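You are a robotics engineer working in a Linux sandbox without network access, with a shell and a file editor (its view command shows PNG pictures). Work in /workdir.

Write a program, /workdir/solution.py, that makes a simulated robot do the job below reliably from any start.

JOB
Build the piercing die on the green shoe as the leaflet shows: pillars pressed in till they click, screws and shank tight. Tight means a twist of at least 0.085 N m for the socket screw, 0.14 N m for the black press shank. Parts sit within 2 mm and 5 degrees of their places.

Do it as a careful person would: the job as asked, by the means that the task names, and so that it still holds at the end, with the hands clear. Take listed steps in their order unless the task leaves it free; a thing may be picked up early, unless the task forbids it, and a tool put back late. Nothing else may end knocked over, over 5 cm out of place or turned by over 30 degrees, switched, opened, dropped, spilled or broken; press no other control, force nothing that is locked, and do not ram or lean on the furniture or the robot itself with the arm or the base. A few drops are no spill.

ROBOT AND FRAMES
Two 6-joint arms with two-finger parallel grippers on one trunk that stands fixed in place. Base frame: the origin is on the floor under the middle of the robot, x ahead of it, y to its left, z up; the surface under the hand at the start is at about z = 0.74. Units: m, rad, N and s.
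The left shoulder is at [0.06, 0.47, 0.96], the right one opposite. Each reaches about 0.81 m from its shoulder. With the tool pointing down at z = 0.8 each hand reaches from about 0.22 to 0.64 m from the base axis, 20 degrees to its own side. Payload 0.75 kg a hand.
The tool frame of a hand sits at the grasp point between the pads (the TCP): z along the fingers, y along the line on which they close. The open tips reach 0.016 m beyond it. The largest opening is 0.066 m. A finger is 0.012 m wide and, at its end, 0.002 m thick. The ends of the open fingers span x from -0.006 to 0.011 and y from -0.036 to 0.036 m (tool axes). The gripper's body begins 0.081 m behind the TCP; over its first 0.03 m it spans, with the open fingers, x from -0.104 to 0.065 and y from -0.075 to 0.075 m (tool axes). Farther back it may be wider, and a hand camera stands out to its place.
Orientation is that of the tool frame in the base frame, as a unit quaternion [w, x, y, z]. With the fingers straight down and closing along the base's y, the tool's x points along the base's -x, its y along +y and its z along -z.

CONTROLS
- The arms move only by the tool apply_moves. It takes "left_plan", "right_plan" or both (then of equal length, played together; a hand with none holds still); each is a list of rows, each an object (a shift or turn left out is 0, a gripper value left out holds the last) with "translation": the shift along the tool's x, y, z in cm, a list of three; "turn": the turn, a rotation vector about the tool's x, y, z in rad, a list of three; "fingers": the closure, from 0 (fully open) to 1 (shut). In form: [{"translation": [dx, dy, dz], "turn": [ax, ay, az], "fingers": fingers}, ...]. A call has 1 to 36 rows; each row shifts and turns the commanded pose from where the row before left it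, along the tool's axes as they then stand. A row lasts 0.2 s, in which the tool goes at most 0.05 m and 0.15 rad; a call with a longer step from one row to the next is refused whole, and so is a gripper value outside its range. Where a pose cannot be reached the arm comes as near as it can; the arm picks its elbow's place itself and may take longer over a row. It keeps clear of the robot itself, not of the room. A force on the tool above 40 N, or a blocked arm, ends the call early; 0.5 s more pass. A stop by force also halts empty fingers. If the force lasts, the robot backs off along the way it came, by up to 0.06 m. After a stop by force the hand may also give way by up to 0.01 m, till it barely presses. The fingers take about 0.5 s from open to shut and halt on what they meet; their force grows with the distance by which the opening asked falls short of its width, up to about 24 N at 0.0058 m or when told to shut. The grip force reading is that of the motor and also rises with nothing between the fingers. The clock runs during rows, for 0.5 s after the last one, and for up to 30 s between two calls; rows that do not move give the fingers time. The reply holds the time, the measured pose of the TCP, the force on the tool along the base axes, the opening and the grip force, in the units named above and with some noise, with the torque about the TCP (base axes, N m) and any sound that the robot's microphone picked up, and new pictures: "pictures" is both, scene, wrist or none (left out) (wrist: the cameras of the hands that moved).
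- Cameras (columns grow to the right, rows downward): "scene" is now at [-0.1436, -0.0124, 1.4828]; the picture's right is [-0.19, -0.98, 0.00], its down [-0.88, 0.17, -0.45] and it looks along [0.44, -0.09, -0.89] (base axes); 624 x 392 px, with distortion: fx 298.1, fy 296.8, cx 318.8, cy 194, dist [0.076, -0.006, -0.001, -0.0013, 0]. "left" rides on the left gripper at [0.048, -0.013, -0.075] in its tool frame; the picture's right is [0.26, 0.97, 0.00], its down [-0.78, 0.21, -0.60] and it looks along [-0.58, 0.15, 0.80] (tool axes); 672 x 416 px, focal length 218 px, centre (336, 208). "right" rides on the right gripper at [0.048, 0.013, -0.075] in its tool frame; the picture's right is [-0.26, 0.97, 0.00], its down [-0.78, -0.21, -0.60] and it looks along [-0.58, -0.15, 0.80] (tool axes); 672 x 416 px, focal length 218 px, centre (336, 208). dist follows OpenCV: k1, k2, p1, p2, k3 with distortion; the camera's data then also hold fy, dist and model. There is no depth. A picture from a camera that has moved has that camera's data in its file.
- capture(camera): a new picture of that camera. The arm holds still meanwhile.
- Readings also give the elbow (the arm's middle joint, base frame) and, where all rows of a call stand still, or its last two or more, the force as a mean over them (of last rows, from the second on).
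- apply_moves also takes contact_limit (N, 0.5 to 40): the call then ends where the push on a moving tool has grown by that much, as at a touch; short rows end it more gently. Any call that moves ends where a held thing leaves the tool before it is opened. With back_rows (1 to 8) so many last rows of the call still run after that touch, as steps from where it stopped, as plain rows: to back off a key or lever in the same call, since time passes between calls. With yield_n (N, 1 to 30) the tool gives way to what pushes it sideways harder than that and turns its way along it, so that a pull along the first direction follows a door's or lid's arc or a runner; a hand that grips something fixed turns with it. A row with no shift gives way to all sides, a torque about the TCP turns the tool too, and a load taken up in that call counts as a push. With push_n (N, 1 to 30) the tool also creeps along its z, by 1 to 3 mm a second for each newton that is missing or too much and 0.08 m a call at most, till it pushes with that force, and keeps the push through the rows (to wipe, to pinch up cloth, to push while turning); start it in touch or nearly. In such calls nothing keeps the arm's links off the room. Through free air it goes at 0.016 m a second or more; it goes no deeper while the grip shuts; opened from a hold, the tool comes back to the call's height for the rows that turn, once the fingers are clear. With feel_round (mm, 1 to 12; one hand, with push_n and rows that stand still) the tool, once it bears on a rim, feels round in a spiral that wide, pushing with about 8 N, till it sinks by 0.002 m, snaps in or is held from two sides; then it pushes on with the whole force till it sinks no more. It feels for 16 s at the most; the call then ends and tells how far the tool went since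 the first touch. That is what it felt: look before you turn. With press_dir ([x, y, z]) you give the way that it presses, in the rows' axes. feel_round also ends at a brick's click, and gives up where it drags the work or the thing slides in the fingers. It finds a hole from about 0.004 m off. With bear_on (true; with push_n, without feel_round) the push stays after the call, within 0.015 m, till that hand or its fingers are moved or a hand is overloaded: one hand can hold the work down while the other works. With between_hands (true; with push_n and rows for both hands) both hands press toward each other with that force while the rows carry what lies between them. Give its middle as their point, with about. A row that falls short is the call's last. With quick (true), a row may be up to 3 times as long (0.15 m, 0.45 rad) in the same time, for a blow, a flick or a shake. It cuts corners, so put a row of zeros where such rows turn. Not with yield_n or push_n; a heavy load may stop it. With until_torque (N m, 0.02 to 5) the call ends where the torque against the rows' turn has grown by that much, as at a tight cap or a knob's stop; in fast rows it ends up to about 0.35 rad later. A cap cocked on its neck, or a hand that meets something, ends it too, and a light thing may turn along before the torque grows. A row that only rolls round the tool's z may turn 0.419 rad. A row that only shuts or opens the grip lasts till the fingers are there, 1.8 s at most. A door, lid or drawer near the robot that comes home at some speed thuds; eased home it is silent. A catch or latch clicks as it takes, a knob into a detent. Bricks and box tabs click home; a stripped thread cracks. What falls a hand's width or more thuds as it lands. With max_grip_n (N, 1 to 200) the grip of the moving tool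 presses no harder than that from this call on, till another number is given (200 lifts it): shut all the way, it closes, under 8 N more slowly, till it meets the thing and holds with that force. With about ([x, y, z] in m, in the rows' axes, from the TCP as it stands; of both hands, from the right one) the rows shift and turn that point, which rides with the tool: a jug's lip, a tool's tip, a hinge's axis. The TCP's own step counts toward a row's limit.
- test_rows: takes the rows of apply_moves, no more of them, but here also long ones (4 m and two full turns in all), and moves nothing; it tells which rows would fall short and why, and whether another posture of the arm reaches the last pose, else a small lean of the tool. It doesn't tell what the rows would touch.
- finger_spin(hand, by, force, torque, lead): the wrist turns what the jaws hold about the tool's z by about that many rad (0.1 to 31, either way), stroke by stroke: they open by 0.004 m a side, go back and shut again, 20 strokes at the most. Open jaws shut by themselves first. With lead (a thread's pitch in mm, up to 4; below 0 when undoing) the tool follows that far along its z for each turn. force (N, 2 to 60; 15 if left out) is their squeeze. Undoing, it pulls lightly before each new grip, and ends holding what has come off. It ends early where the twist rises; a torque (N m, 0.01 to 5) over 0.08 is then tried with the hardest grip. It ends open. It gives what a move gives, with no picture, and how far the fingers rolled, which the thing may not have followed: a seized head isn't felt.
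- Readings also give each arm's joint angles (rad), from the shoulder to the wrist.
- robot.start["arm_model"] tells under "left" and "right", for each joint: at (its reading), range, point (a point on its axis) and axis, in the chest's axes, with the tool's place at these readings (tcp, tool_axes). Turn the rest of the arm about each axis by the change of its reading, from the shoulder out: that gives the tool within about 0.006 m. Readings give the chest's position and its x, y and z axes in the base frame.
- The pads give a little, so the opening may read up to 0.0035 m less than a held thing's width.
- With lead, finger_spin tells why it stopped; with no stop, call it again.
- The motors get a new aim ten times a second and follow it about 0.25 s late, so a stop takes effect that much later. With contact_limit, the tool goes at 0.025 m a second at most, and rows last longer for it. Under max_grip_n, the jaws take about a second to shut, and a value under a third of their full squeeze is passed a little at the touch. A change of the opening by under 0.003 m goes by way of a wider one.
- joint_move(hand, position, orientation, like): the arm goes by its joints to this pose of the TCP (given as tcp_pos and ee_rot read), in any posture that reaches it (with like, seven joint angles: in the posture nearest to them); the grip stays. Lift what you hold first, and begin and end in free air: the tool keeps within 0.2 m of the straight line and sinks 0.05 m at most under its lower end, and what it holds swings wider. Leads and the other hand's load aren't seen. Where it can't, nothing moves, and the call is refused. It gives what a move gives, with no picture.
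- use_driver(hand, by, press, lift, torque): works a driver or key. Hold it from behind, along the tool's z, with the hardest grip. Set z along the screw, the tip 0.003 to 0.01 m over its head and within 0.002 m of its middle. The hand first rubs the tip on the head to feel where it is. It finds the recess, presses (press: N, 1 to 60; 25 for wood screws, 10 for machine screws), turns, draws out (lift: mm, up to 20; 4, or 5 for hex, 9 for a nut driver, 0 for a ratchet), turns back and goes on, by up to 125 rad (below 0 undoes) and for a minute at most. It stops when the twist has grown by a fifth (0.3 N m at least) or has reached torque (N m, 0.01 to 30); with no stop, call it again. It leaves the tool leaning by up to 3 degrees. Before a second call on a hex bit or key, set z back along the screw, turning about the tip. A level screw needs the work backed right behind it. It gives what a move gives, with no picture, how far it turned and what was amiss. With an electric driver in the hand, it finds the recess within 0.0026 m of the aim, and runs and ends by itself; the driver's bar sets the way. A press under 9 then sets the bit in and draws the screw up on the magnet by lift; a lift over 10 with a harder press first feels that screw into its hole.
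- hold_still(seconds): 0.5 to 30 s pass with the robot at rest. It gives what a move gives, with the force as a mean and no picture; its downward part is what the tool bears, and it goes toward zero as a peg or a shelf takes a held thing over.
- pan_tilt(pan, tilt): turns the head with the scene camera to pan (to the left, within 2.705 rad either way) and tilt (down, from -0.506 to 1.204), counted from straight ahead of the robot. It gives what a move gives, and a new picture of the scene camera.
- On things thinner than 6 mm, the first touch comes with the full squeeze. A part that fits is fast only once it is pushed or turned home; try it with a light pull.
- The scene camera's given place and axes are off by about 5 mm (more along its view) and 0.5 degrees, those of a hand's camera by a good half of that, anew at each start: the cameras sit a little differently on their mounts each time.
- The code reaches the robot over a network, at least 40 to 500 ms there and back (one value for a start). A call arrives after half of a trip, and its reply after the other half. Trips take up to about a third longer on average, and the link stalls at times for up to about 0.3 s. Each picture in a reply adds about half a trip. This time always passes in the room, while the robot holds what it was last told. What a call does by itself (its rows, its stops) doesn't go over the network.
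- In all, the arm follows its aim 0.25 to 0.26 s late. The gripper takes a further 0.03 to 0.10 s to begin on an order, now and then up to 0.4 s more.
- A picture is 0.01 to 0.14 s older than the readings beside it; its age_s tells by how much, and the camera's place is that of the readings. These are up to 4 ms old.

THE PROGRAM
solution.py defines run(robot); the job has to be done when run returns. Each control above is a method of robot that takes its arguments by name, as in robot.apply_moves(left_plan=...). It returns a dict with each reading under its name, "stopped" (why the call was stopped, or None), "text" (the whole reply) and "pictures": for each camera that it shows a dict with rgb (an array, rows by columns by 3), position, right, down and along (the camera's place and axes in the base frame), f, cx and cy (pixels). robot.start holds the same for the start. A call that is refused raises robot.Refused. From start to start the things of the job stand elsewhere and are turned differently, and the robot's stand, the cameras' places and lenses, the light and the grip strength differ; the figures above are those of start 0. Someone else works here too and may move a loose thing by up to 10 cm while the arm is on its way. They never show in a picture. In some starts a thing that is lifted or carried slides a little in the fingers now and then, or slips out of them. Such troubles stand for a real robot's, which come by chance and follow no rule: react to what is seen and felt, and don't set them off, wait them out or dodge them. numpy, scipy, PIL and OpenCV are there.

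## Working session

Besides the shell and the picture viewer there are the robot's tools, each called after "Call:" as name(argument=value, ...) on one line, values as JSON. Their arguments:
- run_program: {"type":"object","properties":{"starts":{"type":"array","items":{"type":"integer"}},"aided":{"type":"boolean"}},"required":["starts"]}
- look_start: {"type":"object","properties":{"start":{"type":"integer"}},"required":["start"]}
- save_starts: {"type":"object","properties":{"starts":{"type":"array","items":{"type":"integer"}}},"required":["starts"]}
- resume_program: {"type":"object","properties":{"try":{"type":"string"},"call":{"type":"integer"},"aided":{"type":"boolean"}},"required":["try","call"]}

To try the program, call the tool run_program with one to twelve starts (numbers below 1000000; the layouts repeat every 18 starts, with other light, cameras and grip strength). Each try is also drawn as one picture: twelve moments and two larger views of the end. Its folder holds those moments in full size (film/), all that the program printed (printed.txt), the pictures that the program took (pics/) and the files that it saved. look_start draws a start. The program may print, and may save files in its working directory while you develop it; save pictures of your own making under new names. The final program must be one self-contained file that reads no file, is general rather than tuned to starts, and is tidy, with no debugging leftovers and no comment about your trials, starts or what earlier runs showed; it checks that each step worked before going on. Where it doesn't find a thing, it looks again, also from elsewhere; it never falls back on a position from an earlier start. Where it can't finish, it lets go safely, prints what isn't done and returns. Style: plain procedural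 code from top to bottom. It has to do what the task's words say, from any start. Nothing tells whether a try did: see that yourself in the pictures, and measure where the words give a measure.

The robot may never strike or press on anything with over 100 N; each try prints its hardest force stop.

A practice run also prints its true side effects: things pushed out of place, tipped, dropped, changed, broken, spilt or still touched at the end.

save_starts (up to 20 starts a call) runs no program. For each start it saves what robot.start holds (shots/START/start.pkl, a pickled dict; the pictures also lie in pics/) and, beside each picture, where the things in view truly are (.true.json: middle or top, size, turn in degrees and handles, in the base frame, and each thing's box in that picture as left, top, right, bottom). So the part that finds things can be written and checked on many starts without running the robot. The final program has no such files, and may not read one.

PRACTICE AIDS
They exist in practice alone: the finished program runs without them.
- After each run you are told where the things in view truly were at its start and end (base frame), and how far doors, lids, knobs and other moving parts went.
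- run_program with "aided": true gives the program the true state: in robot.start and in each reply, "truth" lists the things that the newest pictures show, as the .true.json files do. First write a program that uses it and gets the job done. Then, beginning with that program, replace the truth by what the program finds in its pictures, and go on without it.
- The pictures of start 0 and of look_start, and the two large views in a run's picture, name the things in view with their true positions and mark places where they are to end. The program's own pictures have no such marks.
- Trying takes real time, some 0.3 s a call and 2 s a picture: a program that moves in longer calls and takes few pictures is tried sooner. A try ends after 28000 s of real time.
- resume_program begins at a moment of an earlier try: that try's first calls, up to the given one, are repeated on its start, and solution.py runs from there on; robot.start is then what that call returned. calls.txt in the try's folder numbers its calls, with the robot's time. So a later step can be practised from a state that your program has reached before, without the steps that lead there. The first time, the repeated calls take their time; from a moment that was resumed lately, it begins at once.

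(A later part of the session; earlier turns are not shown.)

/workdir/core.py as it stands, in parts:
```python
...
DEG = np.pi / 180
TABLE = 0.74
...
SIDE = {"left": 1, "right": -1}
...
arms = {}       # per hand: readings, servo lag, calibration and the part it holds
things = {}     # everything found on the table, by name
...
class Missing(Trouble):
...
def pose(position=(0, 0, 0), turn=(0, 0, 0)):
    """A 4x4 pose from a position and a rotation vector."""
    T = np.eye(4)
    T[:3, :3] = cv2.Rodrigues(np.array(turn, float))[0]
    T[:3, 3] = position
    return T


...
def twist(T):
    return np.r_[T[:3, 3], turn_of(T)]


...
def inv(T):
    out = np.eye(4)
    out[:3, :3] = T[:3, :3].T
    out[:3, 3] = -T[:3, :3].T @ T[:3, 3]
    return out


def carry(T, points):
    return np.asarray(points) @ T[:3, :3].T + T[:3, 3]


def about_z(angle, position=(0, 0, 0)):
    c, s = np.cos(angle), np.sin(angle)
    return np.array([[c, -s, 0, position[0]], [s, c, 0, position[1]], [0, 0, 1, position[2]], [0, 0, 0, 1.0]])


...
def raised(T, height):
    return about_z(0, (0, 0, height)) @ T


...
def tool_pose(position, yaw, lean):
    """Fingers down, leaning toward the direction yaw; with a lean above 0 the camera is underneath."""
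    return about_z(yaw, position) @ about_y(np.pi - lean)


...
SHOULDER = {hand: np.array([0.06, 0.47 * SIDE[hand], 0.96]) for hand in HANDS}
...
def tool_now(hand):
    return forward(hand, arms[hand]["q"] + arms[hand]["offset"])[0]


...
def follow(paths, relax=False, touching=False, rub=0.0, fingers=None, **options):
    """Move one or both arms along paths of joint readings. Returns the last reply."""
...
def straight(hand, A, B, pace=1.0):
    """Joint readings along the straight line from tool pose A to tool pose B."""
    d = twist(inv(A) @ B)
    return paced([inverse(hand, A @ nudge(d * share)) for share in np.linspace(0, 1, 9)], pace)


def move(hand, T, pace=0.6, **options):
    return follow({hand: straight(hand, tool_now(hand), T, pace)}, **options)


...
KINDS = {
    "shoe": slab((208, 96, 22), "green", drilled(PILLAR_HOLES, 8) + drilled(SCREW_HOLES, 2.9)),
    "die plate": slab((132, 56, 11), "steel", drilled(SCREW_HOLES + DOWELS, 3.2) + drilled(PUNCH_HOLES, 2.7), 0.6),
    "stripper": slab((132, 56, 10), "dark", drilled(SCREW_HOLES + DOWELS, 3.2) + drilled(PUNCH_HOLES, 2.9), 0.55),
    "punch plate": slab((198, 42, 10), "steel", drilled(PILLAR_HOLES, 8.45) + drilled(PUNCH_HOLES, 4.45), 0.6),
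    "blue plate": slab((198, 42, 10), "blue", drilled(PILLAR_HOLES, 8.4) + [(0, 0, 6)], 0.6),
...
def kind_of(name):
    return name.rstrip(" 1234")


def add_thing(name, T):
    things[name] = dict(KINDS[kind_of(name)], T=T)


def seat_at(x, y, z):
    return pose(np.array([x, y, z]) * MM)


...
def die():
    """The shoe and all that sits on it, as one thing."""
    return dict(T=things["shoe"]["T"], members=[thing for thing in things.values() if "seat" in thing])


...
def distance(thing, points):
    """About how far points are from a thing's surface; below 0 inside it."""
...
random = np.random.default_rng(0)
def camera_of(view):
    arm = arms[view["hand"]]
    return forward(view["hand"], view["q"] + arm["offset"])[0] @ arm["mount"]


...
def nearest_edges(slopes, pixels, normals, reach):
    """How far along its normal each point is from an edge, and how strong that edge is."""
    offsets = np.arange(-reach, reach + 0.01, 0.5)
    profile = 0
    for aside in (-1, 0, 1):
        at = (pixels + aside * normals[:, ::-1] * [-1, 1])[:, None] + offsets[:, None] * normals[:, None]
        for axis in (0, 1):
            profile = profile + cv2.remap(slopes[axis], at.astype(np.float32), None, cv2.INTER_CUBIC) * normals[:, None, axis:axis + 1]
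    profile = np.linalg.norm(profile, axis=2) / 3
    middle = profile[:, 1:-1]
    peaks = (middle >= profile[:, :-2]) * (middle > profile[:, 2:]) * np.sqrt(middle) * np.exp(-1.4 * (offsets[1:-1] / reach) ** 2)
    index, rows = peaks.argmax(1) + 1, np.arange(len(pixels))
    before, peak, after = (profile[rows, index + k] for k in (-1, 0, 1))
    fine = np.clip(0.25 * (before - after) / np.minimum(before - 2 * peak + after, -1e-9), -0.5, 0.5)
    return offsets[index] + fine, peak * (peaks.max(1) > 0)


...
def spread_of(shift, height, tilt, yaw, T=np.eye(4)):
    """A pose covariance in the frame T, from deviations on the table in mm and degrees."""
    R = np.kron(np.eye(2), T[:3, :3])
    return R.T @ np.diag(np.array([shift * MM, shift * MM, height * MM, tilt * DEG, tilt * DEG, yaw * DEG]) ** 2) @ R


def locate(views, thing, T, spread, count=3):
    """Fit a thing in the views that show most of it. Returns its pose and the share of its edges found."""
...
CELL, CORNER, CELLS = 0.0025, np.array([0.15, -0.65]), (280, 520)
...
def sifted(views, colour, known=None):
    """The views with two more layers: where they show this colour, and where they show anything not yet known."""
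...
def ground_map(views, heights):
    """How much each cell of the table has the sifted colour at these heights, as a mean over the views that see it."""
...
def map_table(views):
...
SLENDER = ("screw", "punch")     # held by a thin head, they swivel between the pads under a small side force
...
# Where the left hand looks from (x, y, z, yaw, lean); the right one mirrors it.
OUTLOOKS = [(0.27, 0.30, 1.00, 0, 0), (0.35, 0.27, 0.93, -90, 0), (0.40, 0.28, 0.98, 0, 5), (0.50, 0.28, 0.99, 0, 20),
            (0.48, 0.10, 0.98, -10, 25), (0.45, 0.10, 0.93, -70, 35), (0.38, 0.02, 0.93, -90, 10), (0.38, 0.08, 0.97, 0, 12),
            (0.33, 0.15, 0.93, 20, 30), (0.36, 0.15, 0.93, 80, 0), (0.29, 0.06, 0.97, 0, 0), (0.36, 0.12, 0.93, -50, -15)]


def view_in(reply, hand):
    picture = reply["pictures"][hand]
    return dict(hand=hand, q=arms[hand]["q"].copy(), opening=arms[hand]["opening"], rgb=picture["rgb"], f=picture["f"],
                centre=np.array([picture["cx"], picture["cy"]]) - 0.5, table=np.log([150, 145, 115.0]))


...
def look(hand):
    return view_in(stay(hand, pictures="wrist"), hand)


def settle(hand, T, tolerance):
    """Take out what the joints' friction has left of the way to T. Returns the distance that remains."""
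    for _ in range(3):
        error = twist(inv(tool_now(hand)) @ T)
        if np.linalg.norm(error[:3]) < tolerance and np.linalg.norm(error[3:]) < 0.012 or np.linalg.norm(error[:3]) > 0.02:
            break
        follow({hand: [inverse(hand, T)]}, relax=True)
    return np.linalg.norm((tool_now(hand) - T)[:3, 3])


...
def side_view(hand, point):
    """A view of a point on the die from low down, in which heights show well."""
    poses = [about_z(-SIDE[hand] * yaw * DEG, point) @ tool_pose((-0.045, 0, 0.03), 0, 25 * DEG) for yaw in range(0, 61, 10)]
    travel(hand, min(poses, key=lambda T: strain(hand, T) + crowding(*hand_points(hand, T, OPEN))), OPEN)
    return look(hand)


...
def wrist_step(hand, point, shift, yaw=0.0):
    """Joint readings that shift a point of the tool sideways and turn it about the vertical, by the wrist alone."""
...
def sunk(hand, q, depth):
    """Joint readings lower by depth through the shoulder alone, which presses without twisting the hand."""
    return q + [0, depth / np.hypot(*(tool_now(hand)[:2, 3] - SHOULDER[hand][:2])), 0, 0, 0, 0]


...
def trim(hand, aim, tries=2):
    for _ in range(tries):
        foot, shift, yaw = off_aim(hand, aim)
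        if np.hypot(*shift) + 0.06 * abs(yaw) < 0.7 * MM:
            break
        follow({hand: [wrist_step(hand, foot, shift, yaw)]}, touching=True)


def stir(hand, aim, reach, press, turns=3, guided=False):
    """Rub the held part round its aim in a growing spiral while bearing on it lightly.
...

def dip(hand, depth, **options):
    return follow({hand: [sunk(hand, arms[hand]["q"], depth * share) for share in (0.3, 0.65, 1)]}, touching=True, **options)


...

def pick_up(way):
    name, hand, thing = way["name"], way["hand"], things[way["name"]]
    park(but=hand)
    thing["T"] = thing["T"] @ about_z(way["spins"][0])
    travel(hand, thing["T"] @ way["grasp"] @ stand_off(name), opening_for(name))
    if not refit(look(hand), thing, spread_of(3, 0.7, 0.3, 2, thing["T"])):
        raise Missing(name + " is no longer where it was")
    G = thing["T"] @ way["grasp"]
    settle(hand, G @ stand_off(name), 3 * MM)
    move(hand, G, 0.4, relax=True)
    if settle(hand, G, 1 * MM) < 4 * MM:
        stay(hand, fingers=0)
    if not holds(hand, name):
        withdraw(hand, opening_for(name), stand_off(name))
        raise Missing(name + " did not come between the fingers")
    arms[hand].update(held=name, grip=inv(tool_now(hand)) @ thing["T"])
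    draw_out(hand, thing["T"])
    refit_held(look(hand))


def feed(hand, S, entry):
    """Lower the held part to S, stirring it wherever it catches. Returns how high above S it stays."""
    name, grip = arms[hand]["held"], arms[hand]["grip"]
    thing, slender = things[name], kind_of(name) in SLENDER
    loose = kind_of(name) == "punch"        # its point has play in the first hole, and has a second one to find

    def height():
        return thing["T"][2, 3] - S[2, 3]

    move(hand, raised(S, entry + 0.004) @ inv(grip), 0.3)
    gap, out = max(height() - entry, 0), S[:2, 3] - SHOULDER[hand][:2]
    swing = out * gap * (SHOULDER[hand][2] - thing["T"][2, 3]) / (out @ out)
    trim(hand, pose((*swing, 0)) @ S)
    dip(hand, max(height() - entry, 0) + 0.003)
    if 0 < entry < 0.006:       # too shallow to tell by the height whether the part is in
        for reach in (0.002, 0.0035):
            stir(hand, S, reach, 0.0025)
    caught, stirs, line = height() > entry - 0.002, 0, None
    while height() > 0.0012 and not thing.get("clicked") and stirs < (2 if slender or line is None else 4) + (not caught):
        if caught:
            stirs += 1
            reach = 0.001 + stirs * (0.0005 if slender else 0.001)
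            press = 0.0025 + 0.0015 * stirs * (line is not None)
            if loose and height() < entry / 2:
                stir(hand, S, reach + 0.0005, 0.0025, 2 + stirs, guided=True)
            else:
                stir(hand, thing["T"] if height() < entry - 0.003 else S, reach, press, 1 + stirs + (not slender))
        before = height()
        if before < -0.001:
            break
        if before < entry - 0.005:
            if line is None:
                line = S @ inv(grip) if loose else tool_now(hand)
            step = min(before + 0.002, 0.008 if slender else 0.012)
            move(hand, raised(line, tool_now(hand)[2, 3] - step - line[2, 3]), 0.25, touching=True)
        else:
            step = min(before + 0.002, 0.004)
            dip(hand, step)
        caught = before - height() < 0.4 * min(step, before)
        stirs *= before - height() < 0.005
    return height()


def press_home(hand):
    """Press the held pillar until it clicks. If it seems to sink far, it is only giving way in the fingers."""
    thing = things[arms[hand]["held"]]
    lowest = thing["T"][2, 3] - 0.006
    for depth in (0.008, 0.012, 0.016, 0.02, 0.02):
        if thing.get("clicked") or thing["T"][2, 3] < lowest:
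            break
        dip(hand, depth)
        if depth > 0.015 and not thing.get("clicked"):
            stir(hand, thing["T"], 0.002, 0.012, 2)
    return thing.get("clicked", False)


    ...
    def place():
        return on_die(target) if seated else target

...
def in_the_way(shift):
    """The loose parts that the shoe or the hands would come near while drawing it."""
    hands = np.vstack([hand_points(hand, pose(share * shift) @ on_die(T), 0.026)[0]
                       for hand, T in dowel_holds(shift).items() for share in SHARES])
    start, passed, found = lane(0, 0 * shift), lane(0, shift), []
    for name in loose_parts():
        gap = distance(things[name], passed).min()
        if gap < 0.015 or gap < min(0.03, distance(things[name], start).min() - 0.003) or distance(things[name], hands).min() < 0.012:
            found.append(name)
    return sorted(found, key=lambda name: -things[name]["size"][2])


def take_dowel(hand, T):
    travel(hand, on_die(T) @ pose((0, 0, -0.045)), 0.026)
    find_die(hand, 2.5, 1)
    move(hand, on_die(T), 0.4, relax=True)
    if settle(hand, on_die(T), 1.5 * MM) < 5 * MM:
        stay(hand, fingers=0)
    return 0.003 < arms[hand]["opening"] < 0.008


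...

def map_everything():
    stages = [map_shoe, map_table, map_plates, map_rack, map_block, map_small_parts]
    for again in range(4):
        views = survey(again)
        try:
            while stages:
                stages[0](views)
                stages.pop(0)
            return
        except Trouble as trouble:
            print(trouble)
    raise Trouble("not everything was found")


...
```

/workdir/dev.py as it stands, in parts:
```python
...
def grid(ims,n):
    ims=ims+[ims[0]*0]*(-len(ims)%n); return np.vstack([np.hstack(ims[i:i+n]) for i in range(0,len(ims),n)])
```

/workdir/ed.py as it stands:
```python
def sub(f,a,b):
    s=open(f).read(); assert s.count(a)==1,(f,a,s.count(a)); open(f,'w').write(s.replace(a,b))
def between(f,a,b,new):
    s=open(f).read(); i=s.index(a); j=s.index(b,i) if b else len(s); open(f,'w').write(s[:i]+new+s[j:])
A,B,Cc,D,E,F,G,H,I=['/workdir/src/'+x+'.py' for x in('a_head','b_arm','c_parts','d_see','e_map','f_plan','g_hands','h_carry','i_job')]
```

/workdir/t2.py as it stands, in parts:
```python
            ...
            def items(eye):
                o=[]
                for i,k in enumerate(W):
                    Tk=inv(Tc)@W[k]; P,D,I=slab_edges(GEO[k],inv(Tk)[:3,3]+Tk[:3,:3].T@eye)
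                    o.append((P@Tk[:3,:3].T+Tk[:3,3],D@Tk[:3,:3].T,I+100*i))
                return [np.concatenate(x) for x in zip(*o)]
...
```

```bash
cd /workdir && cat src/e_map.py; cat build.py; awk 'length>125{print FILENAME": "FNR": "length}' src/*.py
```

```text
# ---------------------------------------------------------------- calibration and the map of the table

CELL, CORNER, CELLS = 0.0025, np.array([0.15, -0.65]), (280, 520)
LEAFLET_LEAN = 25 * DEG
PLATES = ("die plate", "stripper", "punch plate", "blue plate")
SMALL_PARTS = (["spring 1", "spring 2"], ["shank"], ["screw 1", "screw 2"])
RACK = {"pillar 1": (-100, 23.5), "pillar 2": (-45, 23.5),
        "punch 1": (0, 10), "punch 2": (36, 10), "punch 3": (72, 10), "punch 4": (108, 10)}
table_top = {}


def calibrate(sightings):
    """Find the joints' offsets, the cameras' seats and the slabs' places that best explain the sightings."""
    names = sorted({name for _, name, _, _ in sightings})
    prior = np.array([1.0, 0.5, 0.5, 2.5, 2.5, 3.0] * np.array(DEG)).tolist() + [3 * MM] * 3 + [0.3 * DEG] * 3
    for round_ in range(8):
        H = np.diag(np.r_[np.tile(prior, 2) ** -2.0, np.ones(3 * len(names))])
        state = [np.r_[arms[hand]["offset"], twist(inv(CAMERA[hand]) @ arms[hand]["mount"])] for hand in HANDS]
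        g = -H @ np.r_[np.concatenate(state), np.zeros(3 * len(names))]
        for view, name, seen, information in sightings:
            hand, T = view["hand"], things[name]["T"]
            tool, J = forward(hand, view["q"] + arms[hand]["offset"])
            camera = tool @ arms[hand]["mount"]
            A = np.zeros((6, len(g)))
            first = 12 * HANDS.index(hand)
            for column, origin, motion in ((first, tool, J), (first + 6, camera, np.kron(np.eye(2), camera[:3, :3]))):
                slide = motion[:3] + np.cross(motion[3:].T, T[:3, 3] - origin[:3, 3]).T
                A[:, column:column + 6] = -np.vstack([T[:3, :3].T @ slide, T[:3, :3].T @ motion[3:]])
            A[[0, 1, 5], 24 + 3 * names.index(name) + np.arange(3)] = 1
            error = twist(inv(T) @ camera @ seen)
            W = np.linalg.inv(np.linalg.inv(information + np.eye(6)) + spread_of(0.25, 0.25, 0.08, 0.08))
            if round_ > 2:
                W /= 1 + error @ W @ error / 12
            H += A.T @ W @ A
            g += A.T @ W @ error
        step = np.linalg.solve(H, g)
        for hand, d in zip(HANDS, step[:24].reshape(2, 12)):
            arms[hand]["offset"] = arms[hand]["offset"] + d[:6]
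            arms[hand]["mount"] = arms[hand]["mount"] @ nudge(d[6:])
        for name, (x, y, yaw) in zip(names, step[24:].reshape(-1, 3)):
            things[name]["T"] = things[name]["T"] @ about_z(yaw, (x, y, 0))
    return np.linalg.inv(H)


def sighting(view, name, spread, guess=None):
    result = fit(view, things[name], spread, guess)
    if result["score"] > 0.55 and result["count"] > 40:
        return [(view, name, inv(camera_of(view)) @ result["T"], result["information"])]
    return []


def shoe_guess(view):
    """The shoe's pose from its green patch, where a picture shows the whole of it."""
    green = (colour_map(view, "green") > 0.5).astype(np.uint8) * free_pixels(view, 12)
    contours = cv2.findContours(green, cv2.RETR_EXTERNAL, cv2.CHAIN_APPROX_NONE)[0]
    for contour in sorted(contours, key=cv2.contourArea, reverse=True)[:2]:
        rim = ground_points(view, contour[:, 0].astype(float), TABLE + 0.016)
        middle, (length, width), angle = cv2.minAreaRect(rim.astype(np.float32))
        if width > length:
            length, width, angle = width, length, angle + 90
        if 0.19 < length < 0.25 and 0.085 < width < 0.13:
            return about_z((angle % 180 - 180) * DEG, (*middle, TABLE))
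    return None


def open_pixels(view, known):
    """Where the picture shows neither the fingers nor any of the known things."""
    free, back = free_pixels(view), inv(camera_of(view))
    for thing in known:
        corners = carry(back @ thing["T"], thing["hull"])
        behind = corners[:, 2] < 0.01
        a, b = corners[~behind][:, None], corners[behind][None]
        cuts = a + (b - a) * (a[..., 2:] - 0.01) / (a[..., 2:] - b[..., 2:])
        corners = np.vstack([corners[~behind], cuts.reshape(-1, 3)])
        if len(corners):
            hull = cv2.convexHull(project(view, corners).round().astype(np.int32))
            cv2.fillConvexPoly(free, hull, 0)
            cv2.polylines(free, [hull], True, 0, 3)
    return free


def sifted(views, colour, known=None):
    """The views with two more layers: where they show this colour, and where they show anything not yet known."""
    if known is None:
        known = [thing for name, thing in things.items() if name != "leaflet" or colour == "steel"]
    masks = [open_pixels(view, known) * np.uint8(255) for view in views]
    return [dict(view, layers=cv2.merge([(colour_map(view, colour) * mask).astype(np.uint8), mask]))
            for view, mask in zip(views, masks)]


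def ground_map(views, heights):
    """How much each cell of the table has the sifted colour at these heights, as a mean over the views that see it."""
    x, y = np.meshgrid(np.arange(CELLS[0], dtype=np.float32), np.arange(CELLS[1], dtype=np.float32))
    total, weights = np.zeros_like(x), np.full_like(x, 500.0)
    for view in views:
        lens = np.array([[view["f"], 0, view["centre"][0]], [0, view["f"], view["centre"][1]], [0, 0, 1]])
        for height in heights:
            H = lens @ inv(camera_of(view))[:3] @ [[CELL, 0, CORNER[0]], [0, CELL, CORNER[1]], [0, 0, height], [0, 0, 1]]
            found, seen = cv2.split(cv2.warpPerspective(view["layers"], H, CELLS, flags=cv2.INTER_LINEAR | cv2.WARP_INVERSE_MAP))
            depth = float(H[2, 0]) * x + float(H[2, 1]) * y + float(H[2, 2])
            weight = (depth > 0.04) / (depth ** 2 + 0.15 ** 2) / len(heights)
            total += weight * found
            weights += weight * seen
    return total / weights


def cover(views, thing, T):
    """By how many pixels a round thing at T covers more of the sifted colour than of anything else."""
    total = 0
    for view in views:
        corners, shape = carry(inv(camera_of(view)) @ T, thing["hull"]), np.zeros(view["rgb"].shape[:2], np.uint8)
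        if corners[:, 2].min() > 0.04:
            for section in project(view, corners).reshape(-1, 16, 2):
                cv2.fillConvexPoly(shape, cv2.convexHull((section * 8).astype(np.int32)), 1, shift=3)
            total += view["layers"][shape > 0].sum(0) @ [1, -0.5] / 255
    return total


def patches(layer, length, width, row=(0,)):
    """Where on the table a patch of this size, or a row of them, stands out of a ground map: middles and directions."""
    span = length + np.ptp(row)
    cells = int(np.hypot(span, width) / 2 / CELL) + 6
    x, y = np.meshgrid(*[np.arange(-cells, cells + 1) * CELL] * 2)
    best, direction = np.zeros_like(layer), np.zeros_like(layer)
    for yaw in np.linspace(-np.pi, 0, 1 if span == width else int(min(45, 300 * span + 6)), endpoint=False):
        c, s = np.cos(yaw), np.sin(yaw)
        along = np.min([abs(c * x + s * y - at) for at in row], 0)
        beyond = np.maximum(along - length / 2, abs(c * y - s * x) - width / 2)
        inside, ring = beyond < 0, (beyond > 0.002) & (beyond < 0.01)
        contrast = cv2.filter2D(layer, -1, inside / inside.sum() - ring / ring.sum())
        direction[contrast > best] = yaw
        best = np.maximum(best, contrast)
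    found, least = [], 0.12
    while len(found) < 6:
        _, contrast, _, (column, row) = cv2.minMaxLoc(best)
        if contrast < least:
            break
        middle = CORNER + CELL * np.array([column, row])
        if on_table(middle, 0.01):
            found.append((middle, float(direction[row, column])))
            least = max(least, 0.55 * contrast)
        cv2.circle(best, (column, row), int(max(span / 2, 0.018) / CELL), 0, -1)
    return found


def on_table(point, margin=0.0):
    """Whether a point lies on the table, and not behind the leaflet."""
    along, behind, _ = carry(inv(things["leaflet"]["T"]), (*point[:2], TABLE))
    inside = cv2.pointPolygonTest(table_top["rim"], (float(point[0]), float(point[1])), True)
    return inside > margin and (behind < -margin or abs(along) > 0.21)


def candidates(views, kind, way, floor):
    """Poses in which the pictures show a kind of thing "upright", "lying" or "upside down", with their scores."""
    thing = KINDS[kind]
    length, width, height = thing["size"]

    def located(T, yaw, count=3):
        return locate(views, thing, T, spread_of(2 + 15 * length, 0.7, 0.3, yaw, T), count)

    if "sections" not in thing:
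        return [located(about_z(yaw, (*middle, floor)), 2.5)
                for middle, yaw in patches(ground_map(views, [floor + height]), length, width)]
    if way == "lying":
        return [max((located(raised(lying(thing, middle, yaw + turn), floor - TABLE), 6, 6) for turn in (0, np.pi)),
                    key=lambda entry: cover(views, thing, entry[0]))
                for middle, yaw in patches(ground_map(views, [floor + width / 2]), height, 0.7 * width)]
    layer = ground_map(views, floor + height * np.array([0.35, 0.65, 0.9]))
    flip = about_y(np.pi, (0, 0, height)) if way == "upside down" and len(thing["sections"]) > 1 else np.eye(4)
    return [located(pose((*middle, floor)) @ flip, 0.01) for middle, _ in patches(layer, 0.7 * width, 0.7 * width)]


def find(views, names, floor=TABLE):
    """Put those of the named things, all of one shape, on the map that are not on it yet."""
    kind, found = kind_of(names[0]), []
    missing = [name for name in names if name not in things]
    views = sifted(views, KINDS[kind]["colour"])
    for way, enough in (("upright", 0.62), ("lying", 0.62), ("upside down", 0.54)):
        if missing and (way == "upright" or "sections" in KINDS[kind]):
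            found = sorted(found + candidates(views, kind, way, floor), key=lambda entry: -entry[1])
        for T, score in found:
            middle = centre_of(dict(KINDS[kind], T=T))
            if missing and score > enough and all(distance(other, middle) > 0.003 for other in things.values()):
                add_thing(missing.pop(0), T)
    if missing:
        raise Trouble("not seen: " + ", ".join(missing))


def brightness(views, T):
    """How bright the top of a plate is against the table."""
    values = []
    for view in views:
        spot = carry(inv(camera_of(view)) @ T, (0, 0.014, 0.01))
        column, row = project(view, spot).round().astype(int)
        if 0 <= row < view["rgb"].shape[0] and 0 <= column < view["rgb"].shape[1] and free_pixels(view)[row, column]:
            values.append(np.log(view["rgb"][row, column, 1] + 6.0) - view["table"][1])
    return np.median(values)


def leaflet_pose(views):
    """The leaflet leans back from the long near edge of the white patch behind the shoe."""
    white = (ground_map(sifted(views, "white"), [TABLE + 0.002]) > 0.6).astype(np.uint8)
    shoe = np.round((things["shoe"]["T"][:2, 3] - CORNER) / CELL).astype(int)
    behind = np.zeros_like(white)
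    behind[max(shoe[1] - 130, 0):shoe[1] + 130, shoe[0] + 30:] = 1
    contours = cv2.findContours(cv2.morphologyEx(white * behind, cv2.MORPH_OPEN, np.ones((9, 3))),
                                cv2.RETR_EXTERNAL, cv2.CHAIN_APPROX_NONE)[0]
    rim = [contour for contour in contours if len(contour) > 40]
    if not rim:
        raise Trouble("the leaflet was not seen")
    rim = CORNER + CELL * cv2.approxPolyDP(cv2.convexHull(np.vstack(rim)), 2, True)[:, 0]
    a, b = min(zip(rim, np.roll(rim, 1, 0)), key=lambda edge: -(edge[0] - edge[1])[1] ** 2 + (edge[0] + edge[1])[0] / 2)
    yaw = np.arctan((a - b)[0] / (b - a)[1]) - np.pi / 2
    return about_z(yaw, (*(a + b) / 2, TABLE)) @ pose(turn=(-LEAFLET_LEAN, 0, 0)) @ pose((0, 0.008, 0))


def calibrate_on(views, names, spread):
    sightings = [entry for view in views for name in names for entry in sighting(view, name, spread)]
    calibrate(sightings)
    move_die(things["shoe"]["T"])


def map_shoe(views):
    """Find the shoe and get a first calibration from it."""
    sightings = []
    for view in views:
        guess = shoe_guess(view)
        if guess is not None:
            add_thing("shoe", guess)
            sightings += sighting(view, "shoe", spread_of(6, 8, 3, 2))
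    if len({view["hand"] for view, *_ in sightings}) < 2 or len(sightings) < 5:
        raise Trouble("the shoe was not seen")
    calibrate(sightings)
    join_die("shoe", np.eye(4))
    for number, (x, y) in enumerate(DOWELS, 1):
        add_thing(f"dowel {number}", np.eye(4))
        join_die(f"dowel {number}", seat_at(x, y, 22))
    calibrate_on(views, ["shoe"], spread_of(2, 2, 0.7, 0.7))


def map_table(views):
    add_thing("leaflet", leaflet_pose(views))
    bare = cv2.morphologyEx((ground_map(sifted(views, "table"), [TABLE]) > 0.6).astype(np.uint8), cv2.MORPH_OPEN, np.ones((7, 7)))
    rim = max(cv2.findContours(bare, cv2.RETR_EXTERNAL, cv2.CHAIN_APPROX_NONE)[0], key=cv2.contourArea)
    rim = CORNER + CELL * cv2.convexHull(rim)
    rim[..., 0] = np.minimum(rim[..., 0], things["leaflet"]["T"][0, 3] + 0.08)
    table_top["rim"] = rim.astype(np.float32)


def map_plates(views):
    """Find the four plates on their rests and finish the calibration with them."""
    for names in (["blue plate"], ["punch plate"], ["die plate", "stripper"]):
        find(views, names, TABLE + 0.02)
    poses = sorted((things[name]["T"] for name in ("stripper", "die plate")), key=lambda T: brightness(views, T))
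    things["stripper"]["T"], things["die plate"]["T"] = poses
    for name in PLATES:
        things[name]["T"] = about_z(heading(things[name]["T"]), (*things[name]["T"][:2, 3], TABLE + 0.02))
    for spread in (spread_of(3, 2, 0.7, 1), spread_of(1, 1, 0.4, 0.4)):
        calibrate_on(views, ("shoe",) + PLATES, spread)
    for rest, pair in (("short rest", PLATES[:2]), ("long rest", PLATES[2:])):
        A, B = (things[name]["T"] for name in pair)
        add_thing(rest, about_z(heading(A), (*(A + B)[:2, 3] / 2, TABLE)))
        things[pair[0]]["home"], things[pair[1]]["home"] = A, B


def map_rack(views):
    """Find the rack, with its pillars and punches, by the row of the punches' heads."""
    seats = {"rack": np.eye(4)} | {name: seat_at(along, 0, height) for name, (along, height) in RACK.items()}
    rack = dict(members=[dict(KINDS[kind_of(name)], seat=seat) for name, seat in seats.items()])
    heads = ground_map(sifted(views, "steel"), [TABLE + 0.063])
    for middle, yaw in patches(heads, 0.011, 0.011, (-0.054, -0.018, 0.018, 0.054)):
        guesses = [about_z(yaw + turn, (*middle, TABLE)) @ seat_at(-54, 0, 0) for turn in (0, np.pi)]
        T, score = max((locate(views, rack, T, spread_of(3, 0.5, 0.2, 2)) for T in guesses), key=lambda entry: entry[1])
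        if score > 0.54:
            for name, seat in seats.items():
                add_thing(name, about_z(heading(T), (*T[:2, 3], TABLE)) @ seat)
                things[name]["home"] = things[name]["T"]
            return
    raise Trouble("the rack was not seen")


def map_block(views):
    """Find the hex key by its handle, and the block that runs from its foot."""
    handles = patches(ground_map(sifted(views, "orange"), [TABLE + 0.114]), 0.06, 0.02)
    if not handles:
        raise Trouble("the hex key was not seen")
    bare = ground_map(sifted(views, "table"), [TABLE + 0.02])
    spots = [[(x, y, 0) for x in np.linspace(-0.07, 0.06, 27) for y in (-aside, aside)] for aside in (0.008, 0.03)]

    def contrast(T):
        cells = np.clip((carry(T, spots)[..., :2] - CORNER) / CELL + 0.5, 0, np.array(CELLS) - 1).astype(int)
        inside, beside = bare[cells[..., 1], cells[..., 0]]
        return beside.mean() - inside.mean()

    middle, yaw = handles[0]
    T = max((about_z(way, (*middle, TABLE)) @ seat_at(-107, 0, 0) for way in np.arange(0, 2 * np.pi, 0.03)), key=contrast)
    add_thing("block", locate(views, KINDS["block"], T, spread_of(4, 0.5, 0.2, 3))[0])
    add_thing("post", things["block"]["T"] @ seat_at(107, 0, 0))
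    add_thing("key", things["post"]["T"] @ seat_at(0, 0, 60))
    add_thing("handle", about_z(yaw, carry(things["post"]["T"], (0, 0, 0.094))))


def map_small_parts(views):
    for names in SMALL_PARTS:
        find(views, names)


# ---------------------------------------------------------------- finding a fallen part

LEVELS = 56
GREYS = ("steel", "dark", "white", None)


def footprints():
    """Two maps of the table: how many cells high things stand on it, and where a hand could get at a fallen part."""
    def cells(points):
        return cv2.convexHull(((points[..., :2] - CORNER) / CELL).round().astype(np.int32))

    heights, area, reach = np.zeros((3, *CELLS[::-1]), np.float32)
    hulls = [carry(thing["T"], thing["hull"]) for name, thing in things.items() if name not in ("leaflet", "base")]
    for hull in sorted(hulls, key=lambda hull: hull[:, 2].max()):
        cv2.fillConvexPoly(heights, cells(hull), (hull[:, 2].max() - TABLE) / CELL)
    cv2.fillConvexPoly(area, cells(table_top["rim"]), 1)
    behind = carry(things["leaflet"]["T"], [(x, y, 0) for x in (-0.23, 0.23) for y in (-0.02, 0.3)])
    for shoulder in SHOULDER.values():
        cv2.circle(reach, cells(shoulder[None])[0, 0].tolist(), int(0.73 / CELL), 1, -1)
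    return heights, cv2.fillConvexPoly(area * reach, cells(behind), 0)


def filling(thing):
    """Points spread through a thing, counted from its middle."""
    length, width, height = thing["size"]
    if "sections" not in thing:
        return np.array([(x * length, y * width, 0) for x in np.linspace(-0.48, 0.48, 13) for y in np.linspace(-0.45, 0.45, 6)])
    return np.array([(0.7 * radius * np.cos(angle), 0.7 * radius * np.sin(angle), z - height / 2)
                     for radius, low, high in thing["sections"] for z in np.arange(low + 0.5 * MM, high, height / 16)
                     for angle in np.arange(4) * np.pi / 2 + 300 * z])


def fullest_pose(grid, heights, thing):
    """The pose in which a thing fills most of a grid's colour and rests on something; and how much it fills."""
    points, round_ = filling(thing), "sections" in thing
    cells = np.argwhere(grid >= 0.5 * grid.max())
    odds = grid[tuple(cells.T)].astype(float) ** 4 + 1e-9
    middles = np.r_[CORNER, TABLE] + CELL * cells[random.choice(len(cells), 8000, p=odds / odds.sum()), ::-1]
    angles = random.normal(size=(8000, 3)) * [0.35 * (not round_), 0.15 * (not round_), 3]
    if round_:
        ways = [0, np.pi / 2 - thing["tip"], np.pi * (len(thing["sections"]) > 1)]
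        angles[:, 1] = random.choice(ways, 8000, p=[0.1, 0.8, 0.1])
    turns = Rotation.from_euler("xyz", angles)
    for scale in 0.7 ** np.arange(10):
        R = turns.as_matrix()
        x, y, z = np.rint((middles[:, None] + points @ R.transpose(0, 2, 1) - np.r_[CORNER, TABLE]) / CELL).astype(int).T
        x, y = x.clip(0, CELLS[0] - 1), y.clip(0, CELLS[1] - 1)
        unlikely = np.maximum(-z.min(0), 0) + np.maximum((z - heights[y, x]).min(0) - 3, 0)
        scores = grid[z.clip(0, len(grid) - 1), y, x].mean(0) - 0.05 * unlikely - np.maximum(0.7 - R[:, 2, 2], 0) * (not round_)
        best = np.repeat(np.argsort(-scores)[:80], 20)
        noise = scale * random.normal(size=(1600, 6)) * (np.arange(1600) % 20 > 0)[:, None]
        middles = middles[best] + 0.1 * thing["size"].max() * noise[:, :3]
        turns = Rotation.from_rotvec(0.25 * noise[:, 3:] * [not round_, not round_, 1]) * turns[best]
    return pose(middles[0], turns[0].as_rotvec()) @ pose((0, 0, -thing["size"][2] / 2)), scores.max()


def fallen_poses(views, thing, apart):
    """Poses in which the pictures show a thing, apart from all others or anywhere, scored by colour and by edges."""
    colour, round_, cells = thing["colour"], "sections" in thing, int(thing["size"].max() / CELL / 2)
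    alike = [other for other in things.values() if other["colour"] == colour or {other["colour"], colour} <= set(GREYS)]
    views, (heights, area) = sifted(views, colour, None if apart else alike * round_), footprints()
    if apart:
        area *= cv2.dilate(heights, np.ones((11, 11))) == 0
    grid = np.array([ground_map(views, [TABLE + CELL * level]) for level in range(2 * cells + 2 if apart else LEVELS)])
    grid = area * (grid - [cv2.GaussianBlur(layer, (0, 0), thing["size"][1] / CELL) for layer in grid])
    level = np.arange(len(grid))[:, None, None]
    grid *= (level >= heights * round_) & (level < cv2.dilate(heights, np.ones((cells, cells))) + 2 * cells * round_ + 12)
    found = []
    for _ in range(6):
        T, filled = fullest_pose(grid, heights, thing)
        column, row = ((centre_of(dict(thing, T=T))[:2] - CORNER) / CELL).astype(int)
        grid[:, max(row - cells // 2, 0):row + cells // 2, max(column - cells // 2, 0):column + cells // 2] *= 0.3
        lowest = carry(T, thing["hull"])[:, 2].min() - TABLE
        settled = round_ and lowest < 0.006
        if filled > 0.25:
            T = raised(T, -lowest * settled)
            T, score = locate(views, thing, T, spread_of(3, *((0.7, 0.3) if settled else (3, 4)), 4, T), 6)
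            found.append((T, score + 0.4 * (filled - 0.3)))
    return found


import glob,sys
parts=sorted(glob.glob('/workdir/src/[a-y]_*.py'))
s=''.join(open(p).read() for p in parts)
open('/workdir/core.py','w').write(s)
print(len(s.splitlines()),'lines')
src/d_see.py: 187: 129
src/d_see.py: 198: 135
src/d_see.py: 201: 131
src/e_map.py: 99: 129
src/e_map.py: 243: 130
src/e_map.py: 334: 128
src/e_map.py: 356: 128
src/f_plan.py: 7: 126
src/f_plan.py: 90: 126
src/f_plan.py: 130: 128
src/i_job.py: 166: 134
```

```bash
cd /workdir && awk 'length>120{print FILENAME":"FNR": "$0}' src/*.py | sed 's/^src\///' ; grep -n -B3 "^# -----" core.py | grep -v "^--" | cut -c1-60 | tail -44; python -m pyflakes core.py 2>&1 | head
```

```text
c_parts.py:100:     return np.min([np.maximum(out - radius, np.maximum(low - z, z - high)) for radius, low, high in thing["sections"]], 0)
d_see.py:187:             steps = np.vstack([best, np.repeat(best, 16, 0) + random.multivariate_normal(np.zeros(6), near, 400, method="eigh")])
d_see.py:198:             profile = profile + cv2.remap(slopes[axis], at.astype(np.float32), None, cv2.INTER_CUBIC) * normals[:, None, axis:axis + 1]
d_see.py:201:     peaks = (middle >= profile[:, :-2]) * (middle > profile[:, 2:]) * np.sqrt(middle) * np.exp(-1.4 * (offsets[1:-1] / reach) ** 2)
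e_map.py:98:             H = lens @ inv(camera_of(view))[:3] @ [[CELL, 0, CORNER[0]], [0, CELL, CORNER[1]], [0, 0, height], [0, 0, 1]]
e_map.py:99:             found, seen = cv2.split(cv2.warpPerspective(view["layers"], H, CELLS, flags=cv2.INTER_LINEAR | cv2.WARP_INVERSE_MAP))
e_map.py:243:     bare = cv2.morphologyEx((ground_map(sifted(views, "table"), [TABLE]) > 0.6).astype(np.uint8), cv2.MORPH_OPEN, np.ones((7, 7)))
e_map.py:296:     T = max((about_z(way, (*middle, TABLE)) @ seat_at(-107, 0, 0) for way in np.arange(0, 2 * np.pi, 0.03)), key=contrast)
e_map.py:334:         return np.array([(x * length, y * width, 0) for x in np.linspace(-0.48, 0.48, 13) for y in np.linspace(-0.45, 0.45, 6)])
e_map.py:353:         x, y, z = np.rint((middles[:, None] + points @ R.transpose(0, 2, 1) - np.r_[CORNER, TABLE]) / CELL).astype(int).T
e_map.py:356:         scores = grid[z.clip(0, len(grid) - 1), y, x].mean(0) - 0.05 * unlikely - np.maximum(0.7 - R[:, 2, 2], 0) * (not round_)
e_map.py:374:     grid *= (level >= heights * round_) & (level < cv2.dilate(heights, np.ones((cells, cells))) + 2 * cells * round_ + 12)
f_plan.py:7:          "screw": (31, 5, 10), "pillar": (60, 12, 16), "spring": (36, 8, 26), "punch": (51.5, 5, 12.6), "shank": (38, 10, 25)}
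f_plan.py:90:     inside = [(distance(other, points) < 0).any(1) for key, other in things.items() if key not in (name, "handle", "leaflet")]
f_plan.py:130:     spots = np.array([(x, middle + y, TABLE + 0.005) for x in np.arange(0.24, 0.6, 0.01) for y in np.arange(-0.46, 0.46, 0.01)])
f_plan.py:131:     gaps = np.min([distance(thing, spots) for key, thing in things.items() if key != name], 0) - things[name]["size"][0] / 2
g_hands.py:6:             (0.48, 0.10, 0.98, -10, 25), (0.45, 0.10, 0.93, -70, 35), (0.38, 0.02, 0.93, -90, 10), (0.38, 0.08, 0.97, 0, 12),
g_hands.py:7:             (0.33, 0.15, 0.93, 20, 30), (0.36, 0.15, 0.93, 80, 0), (0.29, 0.06, 0.97, 0, 0), (0.36, 0.12, 0.93, -50, -15)]
g_hands.py:28:         if np.linalg.norm(error[:3]) < tolerance and np.linalg.norm(error[3:]) < 0.012 or np.linalg.norm(error[:3]) > 0.02:
g_hands.py:38:         if not follow({hand: path})["cut"] and not follow({hand: straight(hand, above, T)}, True, fingers=fingers)["cut"]:
g_hands.py:52:     poses = [about_z(-SIDE[hand] * yaw * DEG, point) @ tool_pose((-0.045, 0, 0.03), 0, 25 * DEG) for yaw in range(0, 61, 10)]
g_hands.py:180:         path.append(sunk(hand, wrist_step(hand, foot, shift + circle, yaw + sway * np.sqrt(share) * np.sin(1.4 * k)), press))
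g_hands.py:186:     return follow({hand: [sunk(hand, arms[hand]["q"], depth * share) for share in (0.3, 0.65, 1)]}, touching=True, **options)
h_carry.py:69:     while height() > 0.0012 and not thing.get("clicked") and stirs < (2 if slender or line is None else 4) + (not caught):
h_carry.py:135:         if -0.004 < height < 0.003 and (kind_of(name) != "pillar" or not seated or press_home(hand)) or thing.get("clicked"):
h_carry.py:142:     view = side_view(hand, carry(place(), (0, 0, thing["size"][2]))) if seated and kind_of(name) == "punch" else look(hand)
i_job.py:116:     """The tool's pose on the die at a point of it that suits a hand best along the die's way and keeps it to its side."""
i_job.py:166:         if gap < 0.015 or gap < min(0.03, distance(things[name], start).min() - 0.003) or distance(things[name], hands).min() < 0.012:
84-    return about_z(yaw, position) @ about_y(np.pi - lean)
85-
86-
87:# -------------------------------------------------------
277-    return True
278-
279-
280:# ------------------------------------------------------
379-    return np.min([np.maximum(out - radius, np.maximum(l
380-
381-
382:# ------------------------------------------------------
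636-    return T, np.mean(scores) if scores else 0.0
637-
638-
639:# ------------------------------------------------------
943-        find(views, names)
944-
945-
946:# ------------------------------------------------------
1024-    return found
1025-
1026-
1027:# -----------------------------------------------------
1204-    return straight(hand, start, A) + paced(across), B
1205-
1206-
1207:# -----------------------------------------------------
1392-    return follow({hand: [sunk(hand, arms[hand]["q"], d
1393-
1394-
1395:# -----------------------------------------------------
1625-            print(trouble)
1626-            lost += bool(lost) or isinstance(trouble, M
1627-    raise Trouble(name + " could not be put in its plac
1628:# -----------------------------------------------------
1711-    raise Missing(name + " does not get tight")
1712-
1713-
1714:# -----------------------------------------------------
1843-        raise Trouble("the die does not go back to its 
1844-
1845-
1846:# -----------------------------------------------------
python3.13: No module named pyflakes
```

```bash
cd /workdir && cp core.py v/core_039.py && cat > e4.py <<'E'
from ed import *
sub(Cc,'''    return np.min([np.maximum(out - radius, np.maximum(low - z, z - high)) for radius, low, high in thing["sections"]], 0)''',
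'''    gaps = [np.maximum(out - radius, np.maximum(low - z, z - high)) for radius, low, high in thing["sections"]]
    return np.min(gaps, 0)''')
sub(D,'''            steps = np.vstack([best, np.repeat(best, 16, 0) + random.multivariate_normal(np.zeros(6), near, 400, method="eigh")])''',
'''            noise = random.multivariate_normal(np.zeros(6), near, 400, method="eigh")
            steps = np.vstack([best, np.repeat(best, 16, 0) + noise])''')
sub(D,'''            profile = profile + cv2.remap(slopes[axis], at.astype(np.float32), None, cv2.INTER_CUBIC) * normals[:, None, axis:axis + 1]''',
'''            slope = cv2.remap(slopes[axis], at.astype(np.float32), None, cv2.INTER_CUBIC)
            profile = profile + slope * normals[:, None, axis:axis + 1]''')
sub(D,'''    middle = profile[:, 1:-1]
    peaks = (middle >= profile[:, :-2]) * (middle > profile[:, 2:]) * np.sqrt(middle) * np.exp(-1.4 * (offsets[1:-1] / reach) ** 2)''',
'''    middle, nearness = profile[:, 1:-1], np.exp(-1.4 * (offsets[1:-1] / reach) ** 2)
    peaks = (middle >= profile[:, :-2]) * (middle > profile[:, 2:]) * np.sqrt(middle) * nearness''')
sub(E,'''            H = lens @ inv(camera_of(view))[:3] @ [[CELL, 0, CORNER[0]], [0, CELL, CORNER[1]], [0, 0, height], [0, 0, 1]]
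            found, seen = cv2.split(cv2.warpPerspective(view["layers"], H, CELLS, flags=cv2.INTER_LINEAR | cv2.WARP_INVERSE_MAP))''',
'''            plane = [[CELL, 0, CORNER[0]], [0, CELL, CORNER[1]], [0, 0, height], [0, 0, 1]]
            H = lens @ inv(camera_of(view))[:3] @ plane
            flat = cv2.warpPerspective(view["layers"], H, CELLS, flags=cv2.INTER_LINEAR | cv2.WARP_INVERSE_MAP)
            found, seen = cv2.split(flat)''')
sub(E,'''def map_table(views):
''','''def map_table(views):
    """Find the leaflet and the rim of the table."""
''')
sub(E,'''    bare = cv2.morphologyEx((ground_map(sifted(views, "table"), [TABLE]) > 0.6).astype(np.uint8), cv2.MORPH_OPEN, np.ones((7, 7)))''',
'''    bare = (ground_map(sifted(views, "table"), [TABLE]) > 0.6).astype(np.uint8)
    bare = cv2.morphologyEx(bare, cv2.MORPH_OPEN, np.ones((7, 7)))''')
sub(E,'''    T = max((about_z(way, (*middle, TABLE)) @ seat_at(-107, 0, 0) for way in np.arange(0, 2 * np.pi, 0.03)), key=contrast)
    add_thing("block", locate(views, KINDS["block"], T, spread_of(4, 0.5, 0.2, 3))[0])''',
'''    guesses = [about_z(way, (*middle, TABLE)) @ seat_at(-107, 0, 0) for way in np.arange(0, 2 * np.pi, 0.03)]
    add_thing("block", locate(views, KINDS["block"], max(guesses, key=contrast), spread_of(4, 0.5, 0.2, 3))[0])''')
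sub(E,'''        return np.array([(x * length, y * width, 0) for x in np.linspace(-0.48, 0.48, 13) for y in np.linspace(-0.45, 0.45, 6)])''',
'''        return np.array([(x * length, y * width, 0)
                         for x in np.linspace(-0.48, 0.48, 13) for y in np.linspace(-0.45, 0.45, 6)])''')
sub(E,'''        x, y, z = np.rint((middles[:, None] + points @ R.transpose(0, 2, 1) - np.r_[CORNER, TABLE]) / CELL).astype(int).T''',
'''        placed = middles[:, None] + points @ R.transpose(0, 2, 1)
        x, y, z = np.rint((placed - np.r_[CORNER, TABLE]) / CELL).astype(int).T''')
sub(E,'''        scores = grid[z.clip(0, len(grid) - 1), y, x].mean(0) - 0.05 * unlikely - np.maximum(0.7 - R[:, 2, 2], 0) * (not round_)''',
'''        on_edge = np.maximum(0.7 - R[:, 2, 2], 0) * (not round_)
        scores = grid[z.clip(0, len(grid) - 1), y, x].mean(0) - 0.05 * unlikely - on_edge''')
sub(E,'''    grid *= (level >= heights * round_) & (level < cv2.dilate(heights, np.ones((cells, cells))) + 2 * cells * round_ + 12)''',
'''    highest = cv2.dilate(heights, np.ones((cells, cells))) + 2 * cells * round_ + 12
    grid *= (level >= heights * round_) & (level < highest)''')
sub(F,'''         "screw": (31, 5, 10), "pillar": (60, 12, 16), "spring": (36, 8, 26), "punch": (51.5, 5, 12.6), "shank": (38, 10, 25)}''',
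'''         "screw": (31, 5, 10), "pillar": (60, 12, 16), "spring": (36, 8, 26), "punch": (51.5, 5, 12.6),
         "shank": (38, 10, 25)}''')
sub(F,'''    inside = [(distance(other, points) < 0).any(1) for key, other in things.items() if key not in (name, "handle", "leaflet")]''',
'''    others = [other for key, other in things.items() if key not in (name, "handle", "leaflet")]
    inside = [(distance(other, points) < 0).any(1) for other in others]''')
sub(F,'''    spots = np.array([(x, middle + y, TABLE + 0.005) for x in np.arange(0.24, 0.6, 0.01) for y in np.arange(-0.46, 0.46, 0.01)])
    gaps = np.min([distance(thing, spots) for key, thing in things.items() if key != name], 0) - things[name]["size"][0] / 2''',
'''    spots = np.array([(x, middle + y, TABLE + 0.005)
                      for x in np.arange(0.24, 0.6, 0.01) for y in np.arange(-0.46, 0.46, 0.01)])
    gaps = np.min([distance(thing, spots) for key, thing in things.items() if key != name], 0)
    gaps -= things[name]["size"][0] / 2''')
between(G,'OUTLOOKS = [','\n\n\ndef view_in','''OUTLOOKS = [(0.27, 0.30, 1.00, 0, 0), (0.35, 0.27, 0.93, -90, 0), (0.40, 0.28, 0.98, 0, 5),
            (0.50, 0.28, 0.99, 0, 20), (0.48, 0.10, 0.98, -10, 25), (0.45, 0.10, 0.93, -70, 35),
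            (0.38, 0.02, 0.93, -90, 10), (0.38, 0.08, 0.97, 0, 12), (0.33, 0.15, 0.93, 20, 30),
            (0.36, 0.15, 0.93, 80, 0), (0.29, 0.06, 0.97, 0, 0), (0.36, 0.12, 0.93, -50, -15)]''')
sub(G,'''        error = twist(inv(tool_now(hand)) @ T)
        if np.linalg.norm(error[:3]) < tolerance and np.linalg.norm(error[3:]) < 0.012 or np.linalg.norm(error[:3]) > 0.02:''',
'''        shift, turn = np.linalg.norm(twist(inv(tool_now(hand)) @ T).reshape(2, 3), axis=1)
        if shift < tolerance and turn < 0.012 or shift > 0.02:''')
sub(G,'''        if not follow({hand: path})["cut"] and not follow({hand: straight(hand, above, T)}, True, fingers=fingers)["cut"]:
            return
''','''        if not follow({hand: path})["cut"]:
            if not follow({hand: straight(hand, above, T)}, True, fingers=fingers)["cut"]:
                return
''')
sub(G,'''    poses = [about_z(-SIDE[hand] * yaw * DEG, point) @ tool_pose((-0.045, 0, 0.03), 0, 25 * DEG) for yaw in range(0, 61, 10)]''',
'''    before = tool_pose((-0.045, 0, 0.03), 0, 25 * DEG)
    poses = [about_z(-SIDE[hand] * yaw * DEG, point) @ before for yaw in range(0, 61, 10)]''')
sub(G,'''        path.append(sunk(hand, wrist_step(hand, foot, shift + circle, yaw + sway * np.sqrt(share) * np.sin(1.4 * k)), press))''',
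'''        turn = yaw + sway * np.sqrt(share) * np.sin(1.4 * k)
        path.append(sunk(hand, wrist_step(hand, foot, shift + circle, turn), press))''')
sub(G,'''def dip(hand, depth, **options):
    return follow({hand: [sunk(hand, arms[hand]["q"], depth * share) for share in (0.3, 0.65, 1)]}, touching=True, **options)''',
'''def dip(hand, depth):
    return follow({hand: [sunk(hand, arms[hand]["q"], depth * share) for share in (0.3, 0.65, 1)]}, touching=True)''')
between(H,'def feed(','def press_home','''def feed(hand, S, entry):
    """Lower the held part to S, stirring it wherever it catches. Returns how high above S it stays."""
    name, grip = arms[hand]["held"], arms[hand]["grip"]
    thing, slender = things[name], kind_of(name) in SLENDER
    loose = kind_of(name) == "punch"        # its point has play in the first hole, and has a second one to find

    def height():
        return thing["T"][2, 3] - S[2, 3]

    move(hand, raised(S, entry + 0.004) @ inv(grip), 0.3)
    gap, out = max(height() - entry, 0), S[:2, 3] - SHOULDER[hand][:2]
    swing = out * gap * (SHOULDER[hand][2] - thing["T"][2, 3]) / (out @ out)      # a dip swings the hand inward
    trim(hand, pose((*swing, 0)) @ S)
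    dip(hand, max(height() - entry, 0) + 0.003)
    if 0 < entry < 0.006:       # too shallow to tell by the height whether the part is in
        for reach in (0.002, 0.0035):
            stir(hand, S, reach, 0.0025)
    caught, stirs, line = height() > entry - 0.002, 0, None
    while height() > 0.0012 and not thing.get("clicked"):
        if stirs >= (2 if slender or line is None else 4) + (not caught):
            break
        if caught:
            stirs += 1
            reach = 0.001 + stirs * (0.0005 if slender else 0.001)
            if loose and height() < entry / 2:
                stir(hand, S, reach + 0.0005, 0.0025, 2 + stirs, guided=True)
            else:
                press = 0.0025 + 0.0015 * stirs * (line is not None)
                stir(hand, thing["T"] if height() < entry - 0.003 else S, reach, press, 1 + stirs + (not slender))
        before = height()
        if before < -0.001:
            break
        if before < entry - 0.005:
            if line is None:
                line = S @ inv(grip) if loose else tool_now(hand)
            step = min(before + 0.002, 0.008 if slender else 0.012)
            move(hand, raised(line, tool_now(hand)[2, 3] - step - line[2, 3]), 0.25, touching=True)
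        else:
            step = min(before + 0.002, 0.004)
            dip(hand, step)
        caught = before - height() < 0.4 * min(step, before)
        if before - height() >= 0.005:
            stirs = 0
    return height()


''')
sub(H,'''        if -0.004 < height < 0.003 and (kind_of(name) != "pillar" or not seated or press_home(hand)) or thing.get("clicked"):
            break
''','''        must_click = seated and kind_of(name) == "pillar"
        if thing.get("clicked") or -0.004 < height < 0.003 and (not must_click or press_home(hand)):
            break
''')
sub(H,'''    view = side_view(hand, carry(place(), (0, 0, thing["size"][2]))) if seated and kind_of(name) == "punch" else look(hand)
''','''    if seated and kind_of(name) == "punch":     # from above, one that stands on the stripper looks like one that is in
        view = side_view(hand, carry(place(), (0, 0, thing["size"][2])))
    else:
        view = look(hand)
''')
sub(H,'''def pick_up(way):
''','''def pick_up(way):
    """Look at a part from close by, take it and lift it clear."""
''')
open(H,'a').write('\n\n')
sub(I,'''    """The tool's pose on the die at a point of it that suits a hand best along the die's way and keeps it to its side."""''',
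'''    """The tool's pose at a point of the die that suits a hand best along the die's way and keeps it to its side."""''')
sub(I,'''        gap = distance(things[name], passed).min()
        if gap < 0.015 or gap < min(0.03, distance(things[name], start).min() - 0.003) or distance(things[name], hands).min() < 0.012:''',
'''        gap, gap_now, from_hands = (distance(things[name], points).min() for points in (passed, start, hands))
        if gap < 0.015 or gap < min(0.03, gap_now - 0.003) or from_hands < 0.012:''')
sub(I,'''def take_dowel(hand, T):
''','''def take_dowel(hand, T):
    """Grip a dowel with the tool at T on the die. Returns whether the fingers have it."""
''')
sub(I,'''def map_everything():
''','''def map_everything():
    """Calibrate the arms and find all things, with fresh pictures from other places for what is not seen."""
''')
E
python e4.py && python build.py && awk 'length>120{print FILENAME":"FNR": "$0}' core.py; grep -n "dip(" core.py | cut -c1-100; python - <<'E'
import ast,re
s=open('/workdir/core.py').read(); t=ast.parse(s)
names=[n.name for n in t.body if isinstance(n,(ast.FunctionDef,ast.ClassDef))]+[x.id for n in t.body if isinstance(n,ast.Assign) for tt in n.targets for x in ast.walk(tt) if isinstance(x,ast.Name)]
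print('unused',[n for n in names if len(re.findall(r'\b'+n+r'\b',s))<2])
print('no doc',[n.name for n in t.body if isinstance(n,ast.FunctionDef) and not ast.get_docstring(n) and n.end_lineno-n.lineno>4])
E
```

```text
1954 lines
1410:def dip(hand, depth):
1478:    dip(hand, max(height() - entry, 0) + 0.003)
1504:            dip(hand, step)
1518:        dip(hand, depth)
1682:            dip(hand, -shift[2] - 0.0015)
unused []
no doc ['rows_between', 'trim', 'start_up', 'run']
```

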